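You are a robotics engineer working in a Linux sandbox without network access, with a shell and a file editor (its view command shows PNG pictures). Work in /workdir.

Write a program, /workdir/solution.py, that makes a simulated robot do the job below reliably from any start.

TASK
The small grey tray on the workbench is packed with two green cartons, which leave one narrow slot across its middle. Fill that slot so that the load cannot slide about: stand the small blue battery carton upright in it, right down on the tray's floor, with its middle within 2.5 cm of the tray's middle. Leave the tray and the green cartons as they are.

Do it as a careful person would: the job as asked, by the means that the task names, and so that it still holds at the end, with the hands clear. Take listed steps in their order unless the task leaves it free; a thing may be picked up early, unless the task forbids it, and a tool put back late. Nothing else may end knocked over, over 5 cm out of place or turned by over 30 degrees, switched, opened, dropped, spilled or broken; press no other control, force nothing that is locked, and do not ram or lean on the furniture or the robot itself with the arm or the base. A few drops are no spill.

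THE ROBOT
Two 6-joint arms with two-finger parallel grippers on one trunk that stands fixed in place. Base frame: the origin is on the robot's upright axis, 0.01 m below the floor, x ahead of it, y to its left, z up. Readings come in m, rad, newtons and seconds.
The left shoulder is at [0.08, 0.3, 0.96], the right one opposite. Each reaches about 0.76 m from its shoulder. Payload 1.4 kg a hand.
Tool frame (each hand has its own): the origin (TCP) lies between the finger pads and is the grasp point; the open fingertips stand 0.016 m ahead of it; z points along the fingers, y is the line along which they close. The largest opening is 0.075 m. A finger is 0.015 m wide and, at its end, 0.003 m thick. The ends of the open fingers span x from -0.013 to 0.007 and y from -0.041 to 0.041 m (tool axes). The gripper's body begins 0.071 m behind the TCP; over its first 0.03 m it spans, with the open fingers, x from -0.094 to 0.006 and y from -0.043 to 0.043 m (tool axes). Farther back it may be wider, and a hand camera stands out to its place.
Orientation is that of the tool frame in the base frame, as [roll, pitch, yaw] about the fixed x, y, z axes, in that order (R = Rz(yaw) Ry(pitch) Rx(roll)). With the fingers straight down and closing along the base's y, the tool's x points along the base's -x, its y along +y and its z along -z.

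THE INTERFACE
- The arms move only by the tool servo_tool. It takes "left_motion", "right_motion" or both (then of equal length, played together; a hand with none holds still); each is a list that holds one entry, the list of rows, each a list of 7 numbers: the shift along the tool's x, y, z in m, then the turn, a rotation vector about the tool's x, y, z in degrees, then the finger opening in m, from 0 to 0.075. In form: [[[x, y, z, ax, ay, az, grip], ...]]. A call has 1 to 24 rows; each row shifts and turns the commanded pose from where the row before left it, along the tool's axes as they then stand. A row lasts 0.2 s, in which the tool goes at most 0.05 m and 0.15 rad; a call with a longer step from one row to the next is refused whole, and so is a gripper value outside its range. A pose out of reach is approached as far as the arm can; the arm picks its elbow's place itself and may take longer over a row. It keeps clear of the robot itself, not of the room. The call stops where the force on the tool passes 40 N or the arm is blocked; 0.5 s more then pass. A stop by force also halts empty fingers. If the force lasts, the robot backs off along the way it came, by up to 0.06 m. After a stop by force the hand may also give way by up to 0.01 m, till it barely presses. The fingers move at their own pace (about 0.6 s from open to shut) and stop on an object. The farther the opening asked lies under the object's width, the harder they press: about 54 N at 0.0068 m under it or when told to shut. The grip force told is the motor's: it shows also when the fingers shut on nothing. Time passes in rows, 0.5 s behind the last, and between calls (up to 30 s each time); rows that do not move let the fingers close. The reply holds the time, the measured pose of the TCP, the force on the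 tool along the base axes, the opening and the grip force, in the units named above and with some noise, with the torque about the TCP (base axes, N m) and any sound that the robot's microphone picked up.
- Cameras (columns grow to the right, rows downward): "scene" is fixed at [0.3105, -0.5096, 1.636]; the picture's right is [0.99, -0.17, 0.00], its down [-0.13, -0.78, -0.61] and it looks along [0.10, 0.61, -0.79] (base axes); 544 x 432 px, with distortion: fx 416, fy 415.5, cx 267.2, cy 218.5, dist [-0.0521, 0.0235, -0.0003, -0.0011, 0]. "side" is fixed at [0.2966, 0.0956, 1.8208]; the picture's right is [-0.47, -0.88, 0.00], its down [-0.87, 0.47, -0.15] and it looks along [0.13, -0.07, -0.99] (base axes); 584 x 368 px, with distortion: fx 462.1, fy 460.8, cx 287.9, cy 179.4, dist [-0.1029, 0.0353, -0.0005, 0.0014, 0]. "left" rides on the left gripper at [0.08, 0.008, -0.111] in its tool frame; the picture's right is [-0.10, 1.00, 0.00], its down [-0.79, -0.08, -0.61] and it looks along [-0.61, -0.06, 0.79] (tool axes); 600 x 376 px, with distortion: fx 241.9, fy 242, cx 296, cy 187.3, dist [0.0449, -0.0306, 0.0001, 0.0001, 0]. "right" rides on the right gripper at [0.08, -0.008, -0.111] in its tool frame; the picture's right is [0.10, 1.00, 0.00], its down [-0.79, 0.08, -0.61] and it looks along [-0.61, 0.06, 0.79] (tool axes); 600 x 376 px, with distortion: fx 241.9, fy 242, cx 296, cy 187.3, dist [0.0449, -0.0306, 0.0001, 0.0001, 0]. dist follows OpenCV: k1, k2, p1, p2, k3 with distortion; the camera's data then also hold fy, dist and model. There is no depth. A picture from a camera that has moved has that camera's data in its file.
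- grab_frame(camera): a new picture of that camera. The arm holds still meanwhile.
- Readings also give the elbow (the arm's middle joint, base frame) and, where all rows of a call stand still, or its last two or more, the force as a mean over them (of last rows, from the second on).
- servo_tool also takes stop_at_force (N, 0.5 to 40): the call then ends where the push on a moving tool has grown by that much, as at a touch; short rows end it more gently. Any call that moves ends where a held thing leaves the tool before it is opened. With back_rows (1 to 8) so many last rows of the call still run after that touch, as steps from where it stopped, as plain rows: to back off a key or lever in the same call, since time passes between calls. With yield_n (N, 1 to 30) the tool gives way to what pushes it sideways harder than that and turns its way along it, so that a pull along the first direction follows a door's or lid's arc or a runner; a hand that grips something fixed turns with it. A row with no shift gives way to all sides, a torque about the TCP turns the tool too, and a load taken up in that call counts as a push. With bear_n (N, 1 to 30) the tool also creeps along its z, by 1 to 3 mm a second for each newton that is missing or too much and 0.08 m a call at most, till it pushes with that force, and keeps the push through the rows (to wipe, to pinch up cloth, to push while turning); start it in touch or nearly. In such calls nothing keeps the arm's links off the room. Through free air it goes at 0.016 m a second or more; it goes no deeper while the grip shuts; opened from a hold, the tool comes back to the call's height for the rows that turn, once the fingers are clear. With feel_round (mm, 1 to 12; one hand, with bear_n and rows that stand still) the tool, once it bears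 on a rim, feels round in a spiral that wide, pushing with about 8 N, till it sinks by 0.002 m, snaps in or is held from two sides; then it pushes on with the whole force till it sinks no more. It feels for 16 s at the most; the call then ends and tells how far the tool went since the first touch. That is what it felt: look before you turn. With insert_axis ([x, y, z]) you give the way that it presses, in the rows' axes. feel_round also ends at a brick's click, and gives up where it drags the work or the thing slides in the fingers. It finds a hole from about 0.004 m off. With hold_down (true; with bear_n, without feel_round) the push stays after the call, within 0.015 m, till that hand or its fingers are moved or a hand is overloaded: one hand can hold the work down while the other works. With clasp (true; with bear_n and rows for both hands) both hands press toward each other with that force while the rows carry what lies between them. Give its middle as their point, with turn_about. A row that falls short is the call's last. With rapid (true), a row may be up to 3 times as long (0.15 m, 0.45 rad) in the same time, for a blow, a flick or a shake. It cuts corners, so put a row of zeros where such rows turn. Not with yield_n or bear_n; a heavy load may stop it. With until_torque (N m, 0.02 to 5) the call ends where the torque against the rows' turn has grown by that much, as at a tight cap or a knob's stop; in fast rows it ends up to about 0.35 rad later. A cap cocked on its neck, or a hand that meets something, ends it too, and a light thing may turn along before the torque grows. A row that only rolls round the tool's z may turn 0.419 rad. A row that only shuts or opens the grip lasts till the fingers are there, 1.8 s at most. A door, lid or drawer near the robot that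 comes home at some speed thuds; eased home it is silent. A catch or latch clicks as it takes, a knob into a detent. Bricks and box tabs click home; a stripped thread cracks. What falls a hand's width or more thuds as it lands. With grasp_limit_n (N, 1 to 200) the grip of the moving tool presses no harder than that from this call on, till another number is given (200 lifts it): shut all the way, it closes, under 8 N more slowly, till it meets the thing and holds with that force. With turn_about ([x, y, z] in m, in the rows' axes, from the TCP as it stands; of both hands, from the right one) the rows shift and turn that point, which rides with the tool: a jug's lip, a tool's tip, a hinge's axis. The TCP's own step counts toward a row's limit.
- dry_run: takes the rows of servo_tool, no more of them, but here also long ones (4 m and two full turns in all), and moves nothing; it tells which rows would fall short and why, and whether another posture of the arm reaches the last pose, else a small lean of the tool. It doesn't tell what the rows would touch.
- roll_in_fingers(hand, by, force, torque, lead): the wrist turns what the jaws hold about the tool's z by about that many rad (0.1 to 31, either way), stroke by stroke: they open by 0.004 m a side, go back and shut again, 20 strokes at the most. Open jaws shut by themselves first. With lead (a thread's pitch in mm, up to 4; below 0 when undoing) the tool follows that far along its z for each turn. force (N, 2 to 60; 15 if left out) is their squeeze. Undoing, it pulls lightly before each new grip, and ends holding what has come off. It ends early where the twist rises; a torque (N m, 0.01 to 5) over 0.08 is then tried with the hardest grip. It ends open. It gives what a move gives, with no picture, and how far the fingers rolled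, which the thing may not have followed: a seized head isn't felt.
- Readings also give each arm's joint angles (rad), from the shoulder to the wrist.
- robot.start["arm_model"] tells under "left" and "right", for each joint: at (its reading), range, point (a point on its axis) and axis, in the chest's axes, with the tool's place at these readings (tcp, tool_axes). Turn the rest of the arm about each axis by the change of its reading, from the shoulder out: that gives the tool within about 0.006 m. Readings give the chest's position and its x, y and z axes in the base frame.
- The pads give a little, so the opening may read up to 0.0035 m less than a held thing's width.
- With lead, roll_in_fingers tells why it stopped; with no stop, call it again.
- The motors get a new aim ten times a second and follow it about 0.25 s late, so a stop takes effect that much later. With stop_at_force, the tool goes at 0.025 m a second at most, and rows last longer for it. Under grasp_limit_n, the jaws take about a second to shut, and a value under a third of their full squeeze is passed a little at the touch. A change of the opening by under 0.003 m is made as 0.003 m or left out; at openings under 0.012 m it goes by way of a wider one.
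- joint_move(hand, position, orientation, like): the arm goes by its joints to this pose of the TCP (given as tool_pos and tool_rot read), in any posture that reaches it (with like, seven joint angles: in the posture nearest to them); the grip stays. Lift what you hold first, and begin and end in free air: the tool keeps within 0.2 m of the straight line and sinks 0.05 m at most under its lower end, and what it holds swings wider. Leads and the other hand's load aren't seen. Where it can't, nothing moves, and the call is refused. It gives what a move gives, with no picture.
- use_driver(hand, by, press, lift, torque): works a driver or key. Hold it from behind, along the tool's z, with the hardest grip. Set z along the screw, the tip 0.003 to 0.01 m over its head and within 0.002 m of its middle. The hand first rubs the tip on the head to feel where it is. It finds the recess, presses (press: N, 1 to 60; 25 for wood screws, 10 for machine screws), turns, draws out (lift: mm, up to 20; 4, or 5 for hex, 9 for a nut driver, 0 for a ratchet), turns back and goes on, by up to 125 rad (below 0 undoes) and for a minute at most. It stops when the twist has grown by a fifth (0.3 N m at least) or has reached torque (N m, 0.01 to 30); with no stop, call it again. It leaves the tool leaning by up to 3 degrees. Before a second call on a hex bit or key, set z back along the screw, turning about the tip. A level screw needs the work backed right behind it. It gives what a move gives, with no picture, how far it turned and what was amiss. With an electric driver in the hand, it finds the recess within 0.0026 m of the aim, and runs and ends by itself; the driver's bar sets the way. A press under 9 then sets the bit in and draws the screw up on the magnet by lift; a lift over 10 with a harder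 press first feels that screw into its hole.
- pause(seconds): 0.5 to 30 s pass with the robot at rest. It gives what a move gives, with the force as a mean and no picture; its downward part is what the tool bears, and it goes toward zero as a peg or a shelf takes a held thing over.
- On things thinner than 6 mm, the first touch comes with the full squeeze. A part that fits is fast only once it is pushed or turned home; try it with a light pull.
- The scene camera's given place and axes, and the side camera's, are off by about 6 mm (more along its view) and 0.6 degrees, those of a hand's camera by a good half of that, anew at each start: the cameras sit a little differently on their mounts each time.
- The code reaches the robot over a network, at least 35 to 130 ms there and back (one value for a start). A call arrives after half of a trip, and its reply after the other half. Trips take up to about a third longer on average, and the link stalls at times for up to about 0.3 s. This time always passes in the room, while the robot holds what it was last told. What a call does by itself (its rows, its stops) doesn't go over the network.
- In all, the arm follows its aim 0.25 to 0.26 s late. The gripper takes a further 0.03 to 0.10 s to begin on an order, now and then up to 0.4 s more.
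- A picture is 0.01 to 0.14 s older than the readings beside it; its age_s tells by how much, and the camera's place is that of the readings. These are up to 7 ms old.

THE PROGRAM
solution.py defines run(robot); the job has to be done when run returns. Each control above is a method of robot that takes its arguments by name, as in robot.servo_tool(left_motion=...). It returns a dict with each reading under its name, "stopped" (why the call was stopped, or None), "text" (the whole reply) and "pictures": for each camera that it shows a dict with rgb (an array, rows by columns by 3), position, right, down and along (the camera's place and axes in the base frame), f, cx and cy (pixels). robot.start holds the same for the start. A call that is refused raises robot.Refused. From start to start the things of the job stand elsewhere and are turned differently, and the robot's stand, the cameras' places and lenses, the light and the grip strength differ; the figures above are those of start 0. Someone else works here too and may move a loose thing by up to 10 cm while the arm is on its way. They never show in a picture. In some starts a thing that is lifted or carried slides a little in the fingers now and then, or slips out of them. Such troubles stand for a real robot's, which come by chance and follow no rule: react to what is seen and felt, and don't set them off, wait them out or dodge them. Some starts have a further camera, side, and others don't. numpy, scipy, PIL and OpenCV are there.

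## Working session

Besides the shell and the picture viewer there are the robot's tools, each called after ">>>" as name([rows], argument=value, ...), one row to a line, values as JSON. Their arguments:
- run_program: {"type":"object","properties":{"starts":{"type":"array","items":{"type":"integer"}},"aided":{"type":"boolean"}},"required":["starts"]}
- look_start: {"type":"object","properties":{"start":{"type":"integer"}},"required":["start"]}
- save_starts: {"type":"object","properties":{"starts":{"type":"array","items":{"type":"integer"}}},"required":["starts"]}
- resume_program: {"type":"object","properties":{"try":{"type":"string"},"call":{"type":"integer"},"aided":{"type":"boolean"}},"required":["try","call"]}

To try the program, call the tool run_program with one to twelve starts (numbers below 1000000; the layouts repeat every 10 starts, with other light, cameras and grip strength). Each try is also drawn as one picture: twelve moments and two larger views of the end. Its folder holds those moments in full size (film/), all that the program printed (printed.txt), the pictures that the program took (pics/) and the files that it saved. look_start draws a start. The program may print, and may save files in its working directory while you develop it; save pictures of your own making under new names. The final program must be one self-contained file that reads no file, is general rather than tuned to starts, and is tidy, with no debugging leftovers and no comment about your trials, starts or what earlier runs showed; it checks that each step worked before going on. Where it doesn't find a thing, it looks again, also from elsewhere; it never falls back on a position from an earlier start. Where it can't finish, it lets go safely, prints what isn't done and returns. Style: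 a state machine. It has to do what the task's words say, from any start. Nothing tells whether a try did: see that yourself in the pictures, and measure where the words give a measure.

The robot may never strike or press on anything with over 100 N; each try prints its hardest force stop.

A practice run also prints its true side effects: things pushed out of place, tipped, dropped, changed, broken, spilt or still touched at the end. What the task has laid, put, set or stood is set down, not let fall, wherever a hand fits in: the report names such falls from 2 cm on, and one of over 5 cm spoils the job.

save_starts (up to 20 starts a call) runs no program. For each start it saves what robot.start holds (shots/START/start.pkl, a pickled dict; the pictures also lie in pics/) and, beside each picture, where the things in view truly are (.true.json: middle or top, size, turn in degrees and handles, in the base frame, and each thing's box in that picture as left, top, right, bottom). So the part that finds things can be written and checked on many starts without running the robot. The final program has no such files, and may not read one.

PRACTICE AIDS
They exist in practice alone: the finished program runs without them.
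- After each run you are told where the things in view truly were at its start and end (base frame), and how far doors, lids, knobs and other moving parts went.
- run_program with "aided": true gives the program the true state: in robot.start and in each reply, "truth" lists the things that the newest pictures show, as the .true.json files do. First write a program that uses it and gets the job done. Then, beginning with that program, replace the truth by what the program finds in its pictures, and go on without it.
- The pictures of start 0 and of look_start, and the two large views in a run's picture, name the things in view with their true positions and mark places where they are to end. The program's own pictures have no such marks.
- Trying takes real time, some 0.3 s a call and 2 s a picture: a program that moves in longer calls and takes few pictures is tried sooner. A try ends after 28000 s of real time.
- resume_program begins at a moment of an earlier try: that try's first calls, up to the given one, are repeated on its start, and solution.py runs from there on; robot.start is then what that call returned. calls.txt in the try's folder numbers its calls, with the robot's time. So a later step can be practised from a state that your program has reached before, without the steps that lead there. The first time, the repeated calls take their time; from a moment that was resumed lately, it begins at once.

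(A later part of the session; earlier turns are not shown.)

View /tmp/a.png

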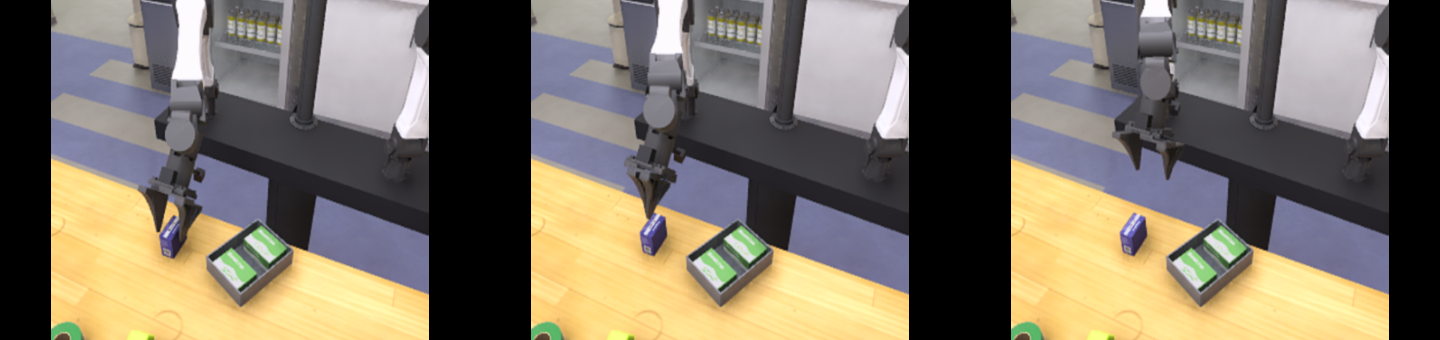

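>>> run_program(starts=[273140,58231,904562,41873,660914,125705,387626,719037,92548,836459])

```text
start 273140: the program ran to its end; ended at 130 s after 87 calls; force stops 0; side effects: none; picture: runs/022_start273140/film.png
truly, at the start (base frame, m): battery carton middle [0.543, 0.086, 0.881], turned 5.0 degrees; used ball tray top [0.521, 0.195, 0.857], turned 29.0 degrees; soap carton middle [0.482, 0.173, 0.872], turned 119.0 degrees; used ball tray middle [0.521, 0.195, 0.874], turned 29.0 degrees; soap carton middle [0.56, 0.216, 0.872], turned 119.0 degrees; green pulse sensor middle [0.72, 0.314, 0.861], turned -76.0 degrees; blue pulse sensor middle [0.715, 0.368, 0.861], turned -74.0 degrees; yellow pulse sensor middle [0.725, 0.259, 0.861], turned -73.0 degrees; red pulse sensor middle [0.71, 0.423, 0.861], turned -86.0 degrees; cable stirrup handle middle [0.849, 0.356, 0.869], turned -85.0 degrees; one kilo vinyl dumbbell middle [0.77, 0.097, 0.881], turned -77.0 degrees; orange hand gripper handle middle [0.785, 0.498, 0.865], turned to -0.0 degrees (shut 0.0, open 24.0); red table tennis bat middle [0.841, -0.336, 0.864], turned -5.0 degrees
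truly, at the end (base frame, m): battery carton middle [0.526, 0.19, 0.884], turned 119.0 degrees; used ball tray top [0.522, 0.194, 0.857], turned 29.0 degrees; soap carton middle [0.483, 0.173, 0.872], turned 119.0 degrees; used ball tray middle [0.522, 0.194, 0.874], turned 29.0 degrees; soap carton middle [0.562, 0.216, 0.872], turned 119.0 degrees; red pulse sensor middle [0.71, 0.423, 0.861], turned -86.0 degrees; blue pulse sensor middle [0.715, 0.368, 0.861], turned -74.0 degrees; green pulse sensor middle [0.72, 0.314, 0.861], turned -76.0 degrees
truly, parts that move: orange hand gripper handle turns from 0 (shut) to 24 (open) degrees: -0 at the start, -0 to -0 on the way, -0 at the end
Done: the battery carton stands in the slot.

start 58231: the program ran to its end; ended at 66 s after 53 calls; force stops 0; side effects: none; picture: runs/022_start58231/film.png
truly, at the start (base frame, m): battery carton middle [0.529, -0.105, 0.895], turned 3.0 degrees; used ball tray top [0.498, 0.067, 0.871], turned -22.0 degrees; soap carton middle [0.457, 0.084, 0.885], turned 68.0 degrees; used ball tray middle [0.498, 0.067, 0.887], turned -22.0 degrees; soap carton middle [0.539, 0.05, 0.885], turned 68.0 degrees; blue pulse sensor middle [0.696, 0.307, 0.874], turned -76.0 degrees; red pulse sensor middle [0.693, 0.362, 0.874], turned -88.0 degrees; green pulse sensor middle [0.699, 0.252, 0.874], turned -78.0 degrees; yellow pulse sensor middle [0.702, 0.197, 0.874], turned -75.0 degrees; red table tennis bat middle [0.797, -0.401, 0.878], turned -7.0 degrees; green tape roll middle [0.808, -0.152, 0.886], turned -87.0 degrees
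truly, at the end (base frame, m): battery carton middle [0.501, 0.071, 0.898], turned 69.0 degrees; used ball tray top [0.499, 0.067, 0.871], turned -22.0 degrees; soap carton middle [0.458, 0.084, 0.885], turned 68.0 degrees; red pulse sensor middle [0.693, 0.362, 0.874], turned -88.0 degrees; blue pulse sensor middle [0.696, 0.307, 0.874], turned -76.0 degrees; used ball tray middle [0.499, 0.067, 0.887], turned -22.0 degrees; green pulse sensor middle [0.699, 0.252, 0.874], turned -78.0 degrees
truly, parts that move: bench scale hold key slides from 0 (shut) to 3 (open) mm: -0 at the start, -0 to -0 on the way, -0 at the end; bench scale tare key slides from 0 (shut) to 3 (open) mm: -0 at the start, -0 to -0 on the way, -0 at the end
Done: the battery carton stands in the slot.

start 904562: the program ran to its end; ended at 55 s after 47 calls; force stops 0; side effects: none; picture: runs/022_start904562/film.png
truly, at the start (base frame, m): battery carton middle [0.481, -0.14, 0.888], turned 1.0 degrees; used ball tray top [0.526, 0.064, 0.864], turned 133.0 degrees; soap carton middle [0.496, 0.097, 0.879], turned -137.0 degrees; used ball tray middle [0.526, 0.064, 0.881], turned 133.0 degrees; soap carton middle [0.556, 0.031, 0.879], turned -137.0 degrees; blue pulse sensor middle [0.708, 0.285, 0.868], turned -78.0 degrees; red pulse sensor middle [0.707, 0.34, 0.868], turned -90.0 degrees; green pulse sensor middle [0.709, 0.23, 0.868], turned -80.0 degrees; yellow pulse sensor middle [0.71, 0.175, 0.868], turned -77.0 degrees; green tape roll middle [0.778, -0.179, 0.88], turned -89.0 degrees; red table tennis bat middle [0.781, -0.426, 0.872], turned -9.0 degrees; orange hand gripper handle middle [0.788, 0.41, 0.872], turned to -0.0 degrees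 (shut 0.0, open 24.0); cable stirrup handle middle [0.841, 0.262, 0.876], turned -89.0 degrees; orange hand gripper middle [0.804, 0.458, 0.872], turned -84.0 degrees; one kilo vinyl dumbbell middle [0.743, 0.011, 0.888], turned -81.0 degrees
truly, at the end (base frame, m): battery carton middle [0.533, 0.068, 0.891], turned 43.0 degrees; used ball tray top [0.526, 0.064, 0.864], turned 133.0 degrees; soap carton middle [0.496, 0.097, 0.879], turned -137.0 degrees; red pulse sensor middle [0.707, 0.34, 0.868], turned -90.0 degrees; blue pulse sensor middle [0.708, 0.285, 0.868], turned -78.0 degrees; used ball tray middle [0.526, 0.064, 0.881], turned 133.0 degrees
truly, parts that move: orange hand gripper handle turns from 0 (shut) to 24 (open) degrees: -0 at the start, -0 to -0 on the way, -0 at the end; bench scale hold key slides from 0 (shut) to 3 (open) mm: -0 at the start, -0 to -0 on the way, -0 at the end
Done: the battery carton stands in the slot.

start 41873: the program ran to its end; ended at 72 s after 53 calls; force stops 0; side effects: none; picture: runs/022_start41873/film.png
truly, at the start (base frame, m): battery carton middle [0.472, -0.141, 0.88], turned -1.0 degrees; used ball tray top [0.492, 0.109, 0.856], turned -85.0 degrees; soap carton middle [0.488, 0.153, 0.87], turned 5.0 degrees; used ball tray middle [0.492, 0.109, 0.872], turned -85.0 degrees; soap carton middle [0.496, 0.064, 0.87], turned 5.0 degrees; red pulse sensor middle [0.713, 0.312, 0.859], turned -92.0 degrees; blue pulse sensor middle [0.713, 0.257, 0.859], turned -80.0 degrees; green pulse sensor middle [0.712, 0.202, 0.859], turned -82.0 degrees; yellow pulse sensor middle [0.711, 0.147, 0.859], turned -79.0 degrees; red table tennis bat middle [0.762, -0.456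, 0.863], turned -11.0 degrees; orange hand gripper handle middle [0.796, 0.379, 0.863], turned to -0.0 degrees (shut 0.0, open 24.0); green tape roll middle [0.804, -0.209, 0.871], turned -91.0 degrees; cable stirrup handle middle [0.845, 0.23, 0.867], turned -91.0 degrees; orange hand gripper middle [0.815, 0.427, 0.863], turned -86.0 degrees; one kilo vinyl dumbbell middle [0.738, -0.018, 0.879], turned -83.0 degrees
truly, at the end (base frame, m): battery carton middle [0.499, 0.107, 0.883], turned 5.0 degrees; used ball tray top [0.494, 0.108, 0.856], turned -85.0 degrees; soap carton middle [0.489, 0.152, 0.87], turned 5.0 degrees; used ball tray middle [0.494, 0.108, 0.872], turned -85.0 degrees; soap carton middle [0.498, 0.063, 0.87], turned 5.0 degrees; red pulse sensor middle [0.713, 0.312, 0.859], turned -92.0 degrees
truly, parts that move: orange hand gripper handle turns from 0 (shut) to 24 (open) degrees: -0 at the start, -0 to -0 on the way, -0 at the end; bench scale hold key slides from 0 (shut) to 3 (open) mm: -0 at the start, -0 to -0 on the way, -0 at the end; bench scale tare key slides from 0 (shut) to 3 (open) mm: -0 at the start, -0 to -0 on the way, -0 at the end
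Done: the battery carton stands in the slot.

start 660914: the program ran to its end; ended at 56 s after 43 calls; force stops 0; side effects: none; picture: runs/022_start660914/film.png
truly, at the start (base frame, m): battery carton middle [0.459, -0.103, 0.892], turned -7.0 degrees; used ball tray top [0.554, 0.061, 0.868], turned 124.0 degrees; soap carton middle [0.53, 0.097, 0.882], turned -146.0 degrees; green tape roll middle [0.649, -0.261, 0.883], turned -97.0 degrees; used ball tray middle [0.554, 0.061, 0.884], turned 124.0 degrees; soap carton middle [0.579, 0.024, 0.882], turned -146.0 degrees; red pulse sensor middle [0.747, 0.252, 0.871], turned -97.0 degrees; blue pulse sensor middle [0.74, 0.197, 0.871], turned -86.0 degrees; green pulse sensor middle [0.734, 0.142, 0.871], turned -88.0 degrees; red table tennis bat middle [0.718, -0.518, 0.875], turned -17.0 degrees; yellow pulse sensor middle [0.728, 0.088, 0.871], turned -85.0 degrees; one kilo vinyl dumbbell middle [0.738, -0.08, 0.891], turned -89.0 degrees; orange hand gripper handle middle [0.836, 0.31, 0.875], turned to -0.0 degrees (shut 0.0, open 24.0)
truly, at the end (base frame, m): battery carton middle [0.558, 0.063, 0.895], turned 33.0 degrees; used ball tray top [0.554, 0.061, 0.868], turned 124.0 degrees; green tape roll middle [0.649, -0.261, 0.883], turned -97.0 degrees; soap carton middle [0.53, 0.097, 0.882], turned -146.0 degrees; red table tennis bat middle [0.718, -0.518, 0.875], turned -17.0 degrees
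truly, parts that move: orange hand gripper handle turns from 0 (shut) to 24 (open) degrees: -0 at the start, -0 to -0 on the way, -0 at the end
Done: the battery carton stands in the slot.

start 125705: the program ran to its end; ended at 66 s after 52 calls; force stops 0; side effects: none; picture: runs/022_start125705/film.png
truly, at the start (base frame, m): battery carton middle [0.592, -0.042, 0.88], turned -2.0 degrees; used ball tray top [0.565, 0.192, 0.856], turned -49.0 degrees; soap carton middle [0.536, 0.225, 0.871], turned 41.0 degrees; used ball tray middle [0.565, 0.192, 0.873], turned -49.0 degrees; soap carton middle [0.594, 0.158, 0.871], turned 41.0 degrees; blue pulse sensor middle [0.762, 0.286, 0.86], turned -82.0 degrees; red pulse sensor middle [0.764, 0.341, 0.86], turned -93.0 degrees; green pulse sensor middle [0.76, 0.231, 0.86], turned -83.0 degrees; yellow pulse sensor middle [0.757, 0.176, 0.86], turned -80.0 degrees; red table tennis bat middle [0.795, -0.428, 0.863], turned -12.0 degrees; green tape roll middle [0.827, -0.182, 0.872], turned -92.0 degrees
truly, at the end (base frame, m): battery carton middle [0.568, 0.193, 0.883], turned 41.0 degrees; used ball tray top [0.565, 0.192, 0.856], turned -49.0 degrees; soap carton middle [0.535, 0.225, 0.871], turned 41.0 degrees; used ball tray middle [0.565, 0.192, 0.873], turned -49.0 degrees; soap carton middle [0.594, 0.158, 0.871], turned 41.0 degrees
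truly, parts that move: bench scale hold key slides from 0 (shut) to 3 (open) mm: -0 at the start, -0 to -0 on the way, -0 at the end; bench scale tare key slides from 0 (shut) to 3 (open) mm: -0 at the start, -0 to -0 on the way, -0 at the end; orange hand gripper handle turns from 0 (shut) to 24 (open) degrees: -0 at the start, -0 to -0 on the way, -0 at the end
Done: the battery carton stands in the slot.

start 387626: the program ran to its end; ended at 68 s after 52 calls; force stops 0; side effects: none; picture: runs/022_start387626/film.png
truly, at the start (base frame, m): battery carton middle [0.492, 0.02, 0.897], turned 4.0 degrees; used ball tray top [0.513, 0.156, 0.872], turned -50.0 degrees; soap carton middle [0.484, 0.19, 0.887], turned 40.0 degrees; used ball tray middle [0.513, 0.156, 0.889], turned -50.0 degrees; soap carton middle [0.541, 0.123, 0.887], turned 40.0 degrees; blue pulse sensor middle [0.726, 0.344, 0.876], turned -75.0 degrees; green pulse sensor middle [0.729, 0.289, 0.876], turned -77.0 degrees; red pulse sensor middle [0.722, 0.399, 0.876], turned -87.0 degrees; yellow pulse sensor middle [0.733, 0.235, 0.876], turned -74.0 degrees; cable stirrup handle middle [0.86, 0.329, 0.884], turned -86.0 degrees; orange hand gripper handle middle [0.799, 0.473, 0.88], turned to -0.0 degrees (shut 0.0, open 24.0); one kilo vinyl dumbbell middle [0.774, 0.072, 0.896], turned -78.0 degrees; red table tennis bat middle [0.835, -0.362, 0.88], turned -6.0 degrees
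truly, at the end (base frame, m): battery carton middle [0.518, 0.158, 0.9], turned 41.0 degrees; used ball tray top [0.513, 0.156, 0.872], turned -50.0 degrees; soap carton middle [0.484, 0.19, 0.887], turned 40.0 degrees; used ball tray middle [0.513, 0.156, 0.889], turned -50.0 degrees; soap carton middle [0.542, 0.123, 0.887], turned 40.0 degrees; red pulse sensor middle [0.722, 0.399, 0.876], turned -87.0 degrees; blue pulse sensor middle [0.726, 0.344, 0.876], turned -75.0 degrees; green pulse sensor middle [0.729, 0.289, 0.876], turned -77.0 degrees
truly, parts that move: orange hand gripper handle turns from 0 (shut) to 24 (open) degrees: -0 at the start, -0 to -0 on the way, -0 at the end; bench scale hold key slides from 0 (shut) to 3 (open) mm: -0 at the start, -0 to -0 on the way, -0 at the end
Done: the battery carton stands in the slot.

start 719037: the program ran to its end; ended at 68 s after 48 calls; force stops 0; side effects: none; picture: runs/022_start719037/film.png
truly, at the start (base frame, m): battery carton middle [0.539, 0.076, 0.89], turned 7.0 degrees; used ball tray top [0.542, 0.249, 0.866], turned -152.0 degrees; soap carton middle [0.503, 0.229, 0.881], turned -62.0 degrees; used ball tray middle [0.542, 0.249, 0.883], turned -152.0 degrees; soap carton middle [0.581, 0.27, 0.881], turned -62.0 degrees; green pulse sensor middle [0.719, 0.344, 0.87], turned -74.0 degrees; yellow pulse sensor middle [0.726, 0.289, 0.87], turned -72.0 degrees; blue pulse sensor middle [0.713, 0.398, 0.87], turned -73.0 degrees; red pulse sensor middle [0.707, 0.453, 0.87], turned -84.0 degrees; one kilo vinyl dumbbell middle [0.774, 0.128, 0.889], turned -75.0 degrees; cable stirrup handle middle [0.848, 0.389, 0.878], turned -83.0 degrees; green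 tape roll middle [0.758, -0.065, 0.882], turned -83.0 degrees; orange hand gripper handle middle [0.78, 0.53, 0.874], turned to -0.0 degrees (shut 0.0, open 24.0)
truly, at the end (base frame, m): battery carton middle [0.541, 0.25, 0.893], turned -63.0 degrees; used ball tray top [0.543, 0.249, 0.866], turned -153.0 degrees; soap carton middle [0.503, 0.228, 0.881], turned -63.0 degrees; used ball tray middle [0.543, 0.249, 0.883], turned -153.0 degrees; soap carton middle [0.582, 0.27, 0.881], turned -63.0 degrees; red pulse sensor middle [0.707, 0.453, 0.87], turned -84.0 degrees; blue pulse sensor middle [0.713, 0.398, 0.87], turned -73.0 degrees; green pulse sensor middle [0.719, 0.344, 0.87], turned -74.0 degrees; yellow pulse sensor middle [0.726, 0.289, 0.87], turned -72.0 degrees
truly, parts that move: orange hand gripper handle turns from 0 (shut) to 24 (open) degrees: -0 at the start, -0 to -0 on the way, -0 at the end; bench scale hold key slides from 0 (shut) to 3 (open) mm: -0 at the start, -0 to -0 on the way, -0 at the end
Done: the battery carton stands in the slot.

start 92548: the program ran to its end; ended at 84 s after 84 calls; force stops 0; side effects: none; picture: runs/022_start92548/film.png
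truly, at the start (base frame, m): battery carton middle [0.538, 0.025, 0.887], turned 1.0 degrees; used ball tray top [0.568, 0.204, 0.863], turned -60.0 degrees; soap carton middle [0.546, 0.243, 0.877], turned 30.0 degrees; used ball tray middle [0.568, 0.204, 0.879], turned -60.0 degrees; soap carton middle [0.59, 0.165, 0.877], turned 30.0 degrees; blue pulse sensor middle [0.742, 0.331, 0.866], turned -78.0 degrees; green pulse sensor middle [0.743, 0.276, 0.866], turned -80.0 degrees; red pulse sensor middle [0.741, 0.386, 0.866], turned -90.0 degrees; yellow pulse sensor middle [0.744, 0.221, 0.866], turned -77.0 degrees; green tape roll middle [0.715, -0.135, 0.878], turned -89.0 degrees; red table tennis bat middle [0.817, -0.381, 0.87], turned -9.0 degrees; cable stirrup handle middle [0.875, 0.308, 0.874], turned -89.0 degrees
truly, at the end (base frame, m): battery carton middle [0.579, 0.205, 0.89], turned 30.0 degrees; used ball tray top [0.575, 0.204, 0.863], turned -60.0 degrees; soap carton middle [0.553, 0.243, 0.877], turned 30.0 degrees; used ball tray middle [0.575, 0.204, 0.879], turned -60.0 degrees; soap carton middle [0.598, 0.166, 0.877], turned 30.0 degrees; red pulse sensor middle [0.741, 0.386, 0.866], turned -90.0 degrees; blue pulse sensor middle [0.742, 0.331, 0.866], turned -78.0 degrees
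truly, parts that move: bench scale hold key slides from 0 (shut) to 3 (open) mm: -0 at the start, -0 to -0 on the way, -0 at the end; orange hand gripper handle turns from 0 (shut) to 24 (open) degrees: -0 at the start, -0 to -0 on the way, -0 at the end
Done: the battery carton stands in the slot.

start 836459: the program ran to its end; ended at 92 s after 79 calls; force stops 0; side effects: none; picture: runs/022_start836459/film.png
truly, at the start (base frame, m): battery carton middle [0.595, -0.1, 0.878], turned 1.0 degrees; used ball tray top [0.555, 0.075, 0.854], turned 165.0 degrees; soap carton middle [0.512, 0.086, 0.869], turned -105.0 degrees; used ball tray middle [0.555, 0.075, 0.871], turned 165.0 degrees; soap carton middle [0.598, 0.063, 0.869], turned -105.0 degrees; blue pulse sensor middle [0.746, 0.299, 0.858], turned -78.0 degrees; red pulse sensor middle [0.745, 0.354, 0.858], turned -90.0 degrees; green pulse sensor middle [0.747, 0.244, 0.858], turned -80.0 degrees; yellow pulse sensor middle [0.748, 0.189, 0.858], turned -77.0 degrees; red table tennis bat middle [0.82, -0.412, 0.861], turned -9.0 degrees; cable stirrup handle middle [0.879, 0.277, 0.866], turned -89.0 degrees; orange hand gripper handle middle [0.825, 0.424, 0.862], turned to -0.0 degrees (shut 0.0, open 24.0)
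truly, at the end (base frame, m): battery carton middle [0.555, 0.076, 0.881], turned 75.0 degrees; used ball tray top [0.556, 0.075, 0.854], turned 165.0 degrees; soap carton middle [0.513, 0.086, 0.869], turned -105.0 degrees; used ball tray middle [0.556, 0.075, 0.871], turned 165.0 degrees; red pulse sensor middle [0.745, 0.354, 0.858], turned -90.0 degrees
truly, parts that move: orange hand gripper handle turns from 0 (shut) to 24 (open) degrees: -0 at the start, -0 to -0 on the way, -0 at the end; bench scale hold key slides from 0 (shut) to 3 (open) mm: -0 at the start, -0 to -0 on the way, -0 at the end; bench scale tare key slides from 0 (shut) to 3 (open) mm: -0 at the start, -0 to -0 on the way, -0 at the end
Done: the battery carton stands in the slot.
```

```bash
cd /workdir; md5sum solution.py runs/022_start92548/solution.py; python3 - <<'E'
import cv2,glob,numpy as np
R=sorted(glob.glob('runs/022_*'),key=lambda r:r[-1])
rows=[]
for r in R:
    fs=[f for f in sorted(glob.glob(r+'/pics/*.png')) if '/000_' not in f and ('left' in f or 'right' in f)][2:]
    t=[cv2.resize(cv2.imread(f)[::-1,::-1][60:376,130:470],(112,104),interpolation=cv2.INTER_AREA) for f in fs]
    cv2.putText(t[0],r.split('start')[1],(2,14),0,.5,(0,255,255),1)
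    t+=[np.zeros((104,112,3),np.uint8)]*(-len(t)%16)
    rows+=[np.hstack(t[i:i+16]) for i in range(0,len(t),16)]
cv2.imwrite('/tmp/b.png',np.vstack(rows))
E
```

```text
c0f7c800fab05cbdb7da32862798bf6b  solution.py
c0f7c800fab05cbdb7da32862798bf6b  runs/022_start92548/solution.py
```

View /tmp/b.png

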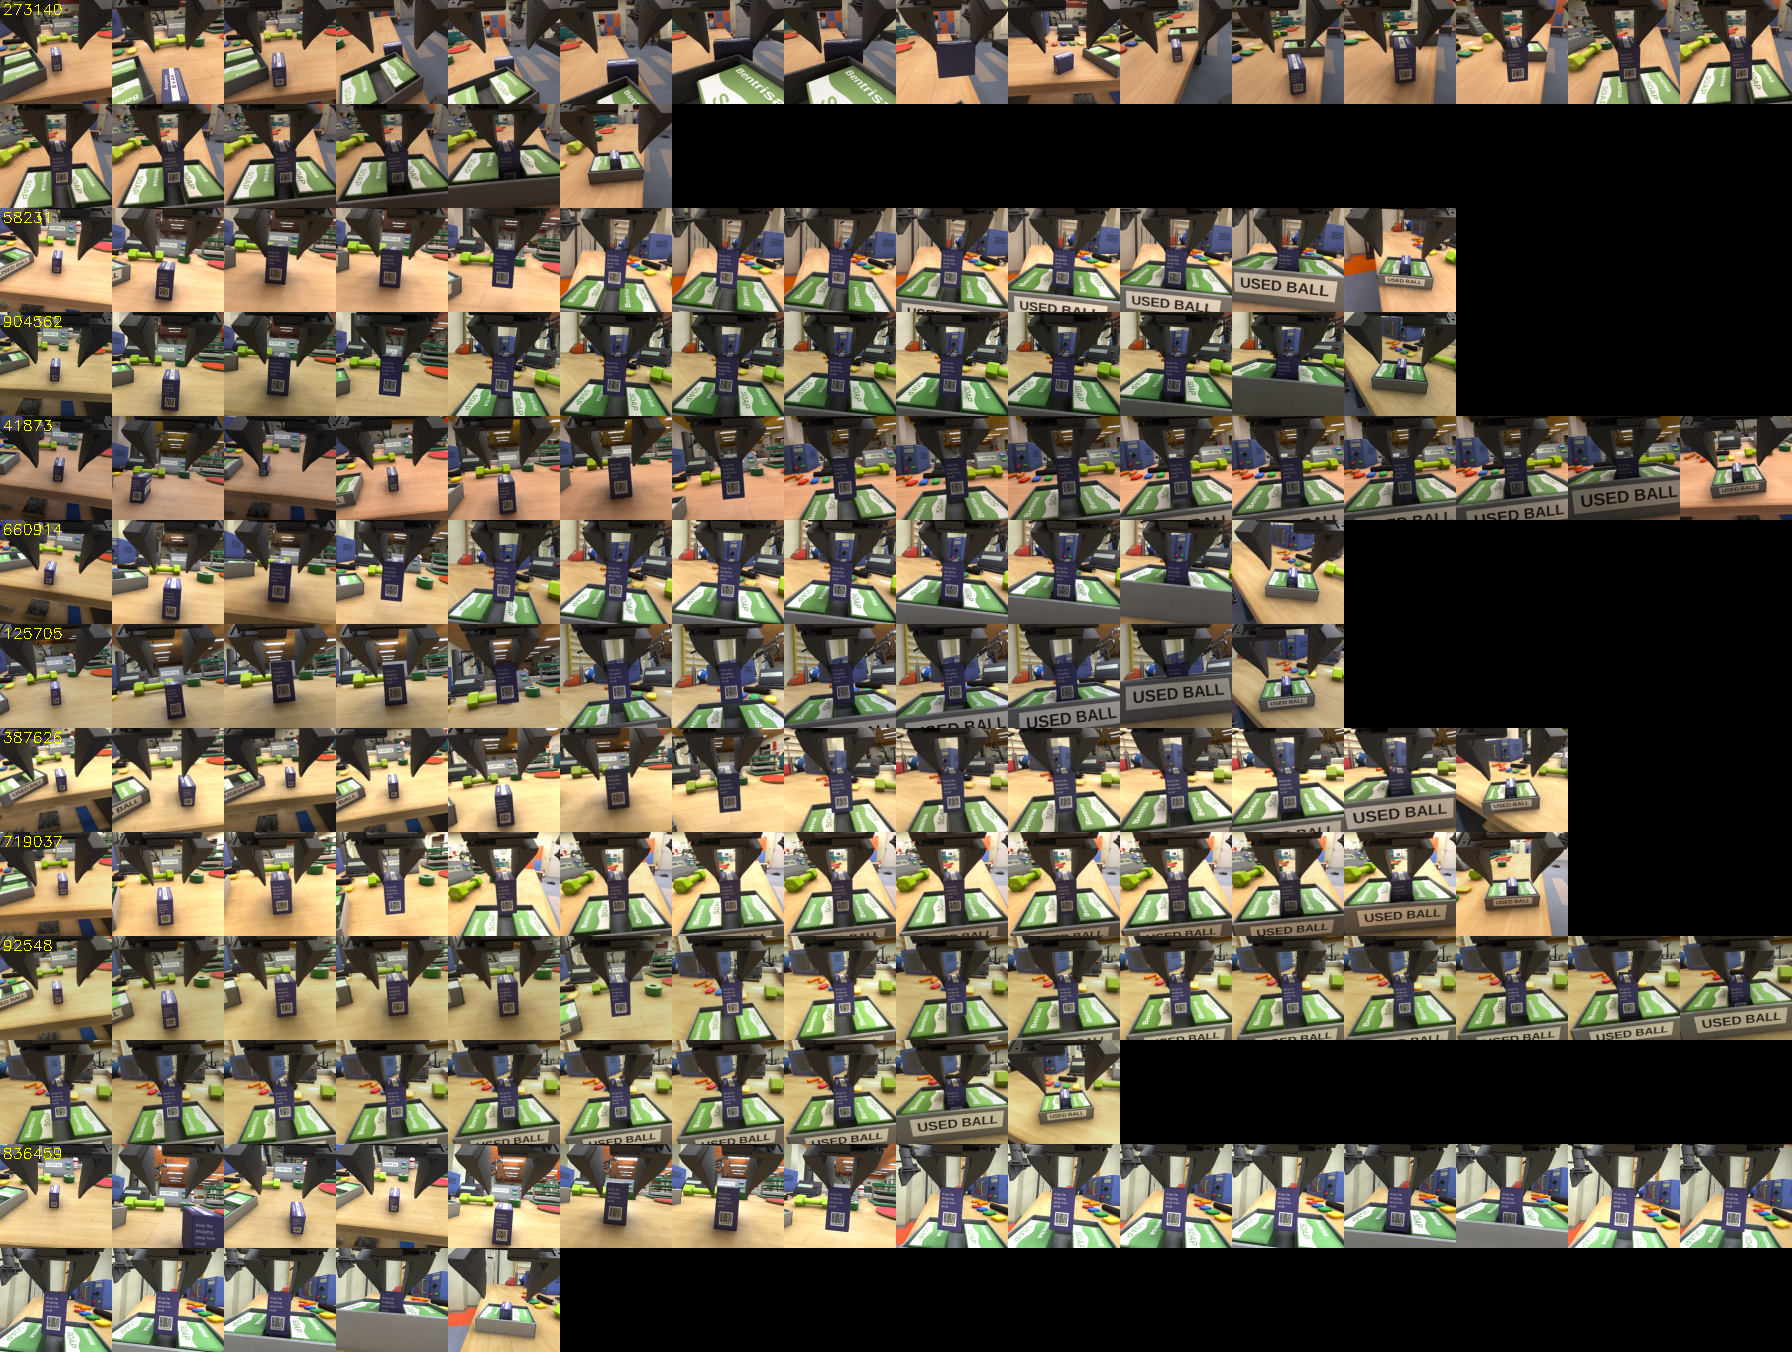

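```bash
cd /workdir && md5sum solution.py && python3 -m py_compile solution.py && echo compiled && wc -l solution.py && grep -nE "open\(|imwrite|imread|pickle|truth|\.save\(|np\.load" solution.py; grep -n "print(" solution.py
```

```text
c0f7c800fab05cbdb7da32862798bf6b  solution.py
compiled
1195 solution.py
412:def by_print(view, sighting, trust=0.0):
446:    return best_of(by_print(view, seen) for shape in (UPRIGHT, FLAT, ON_END)
454:    best = best_of(by_print(view, seen) for shape in (UPRIGHT, FLAT, ON_END)
909:            sightings.append(by_print(clear, follow(clear, self.model, self.carton, ROUGH), trust=0.1))
1165:        print("Done: the battery carton stands in the slot.")
1191:        print(f"Not done: the battery carton is not seen standing in the slot; the step '{step}' came up too often.")
```

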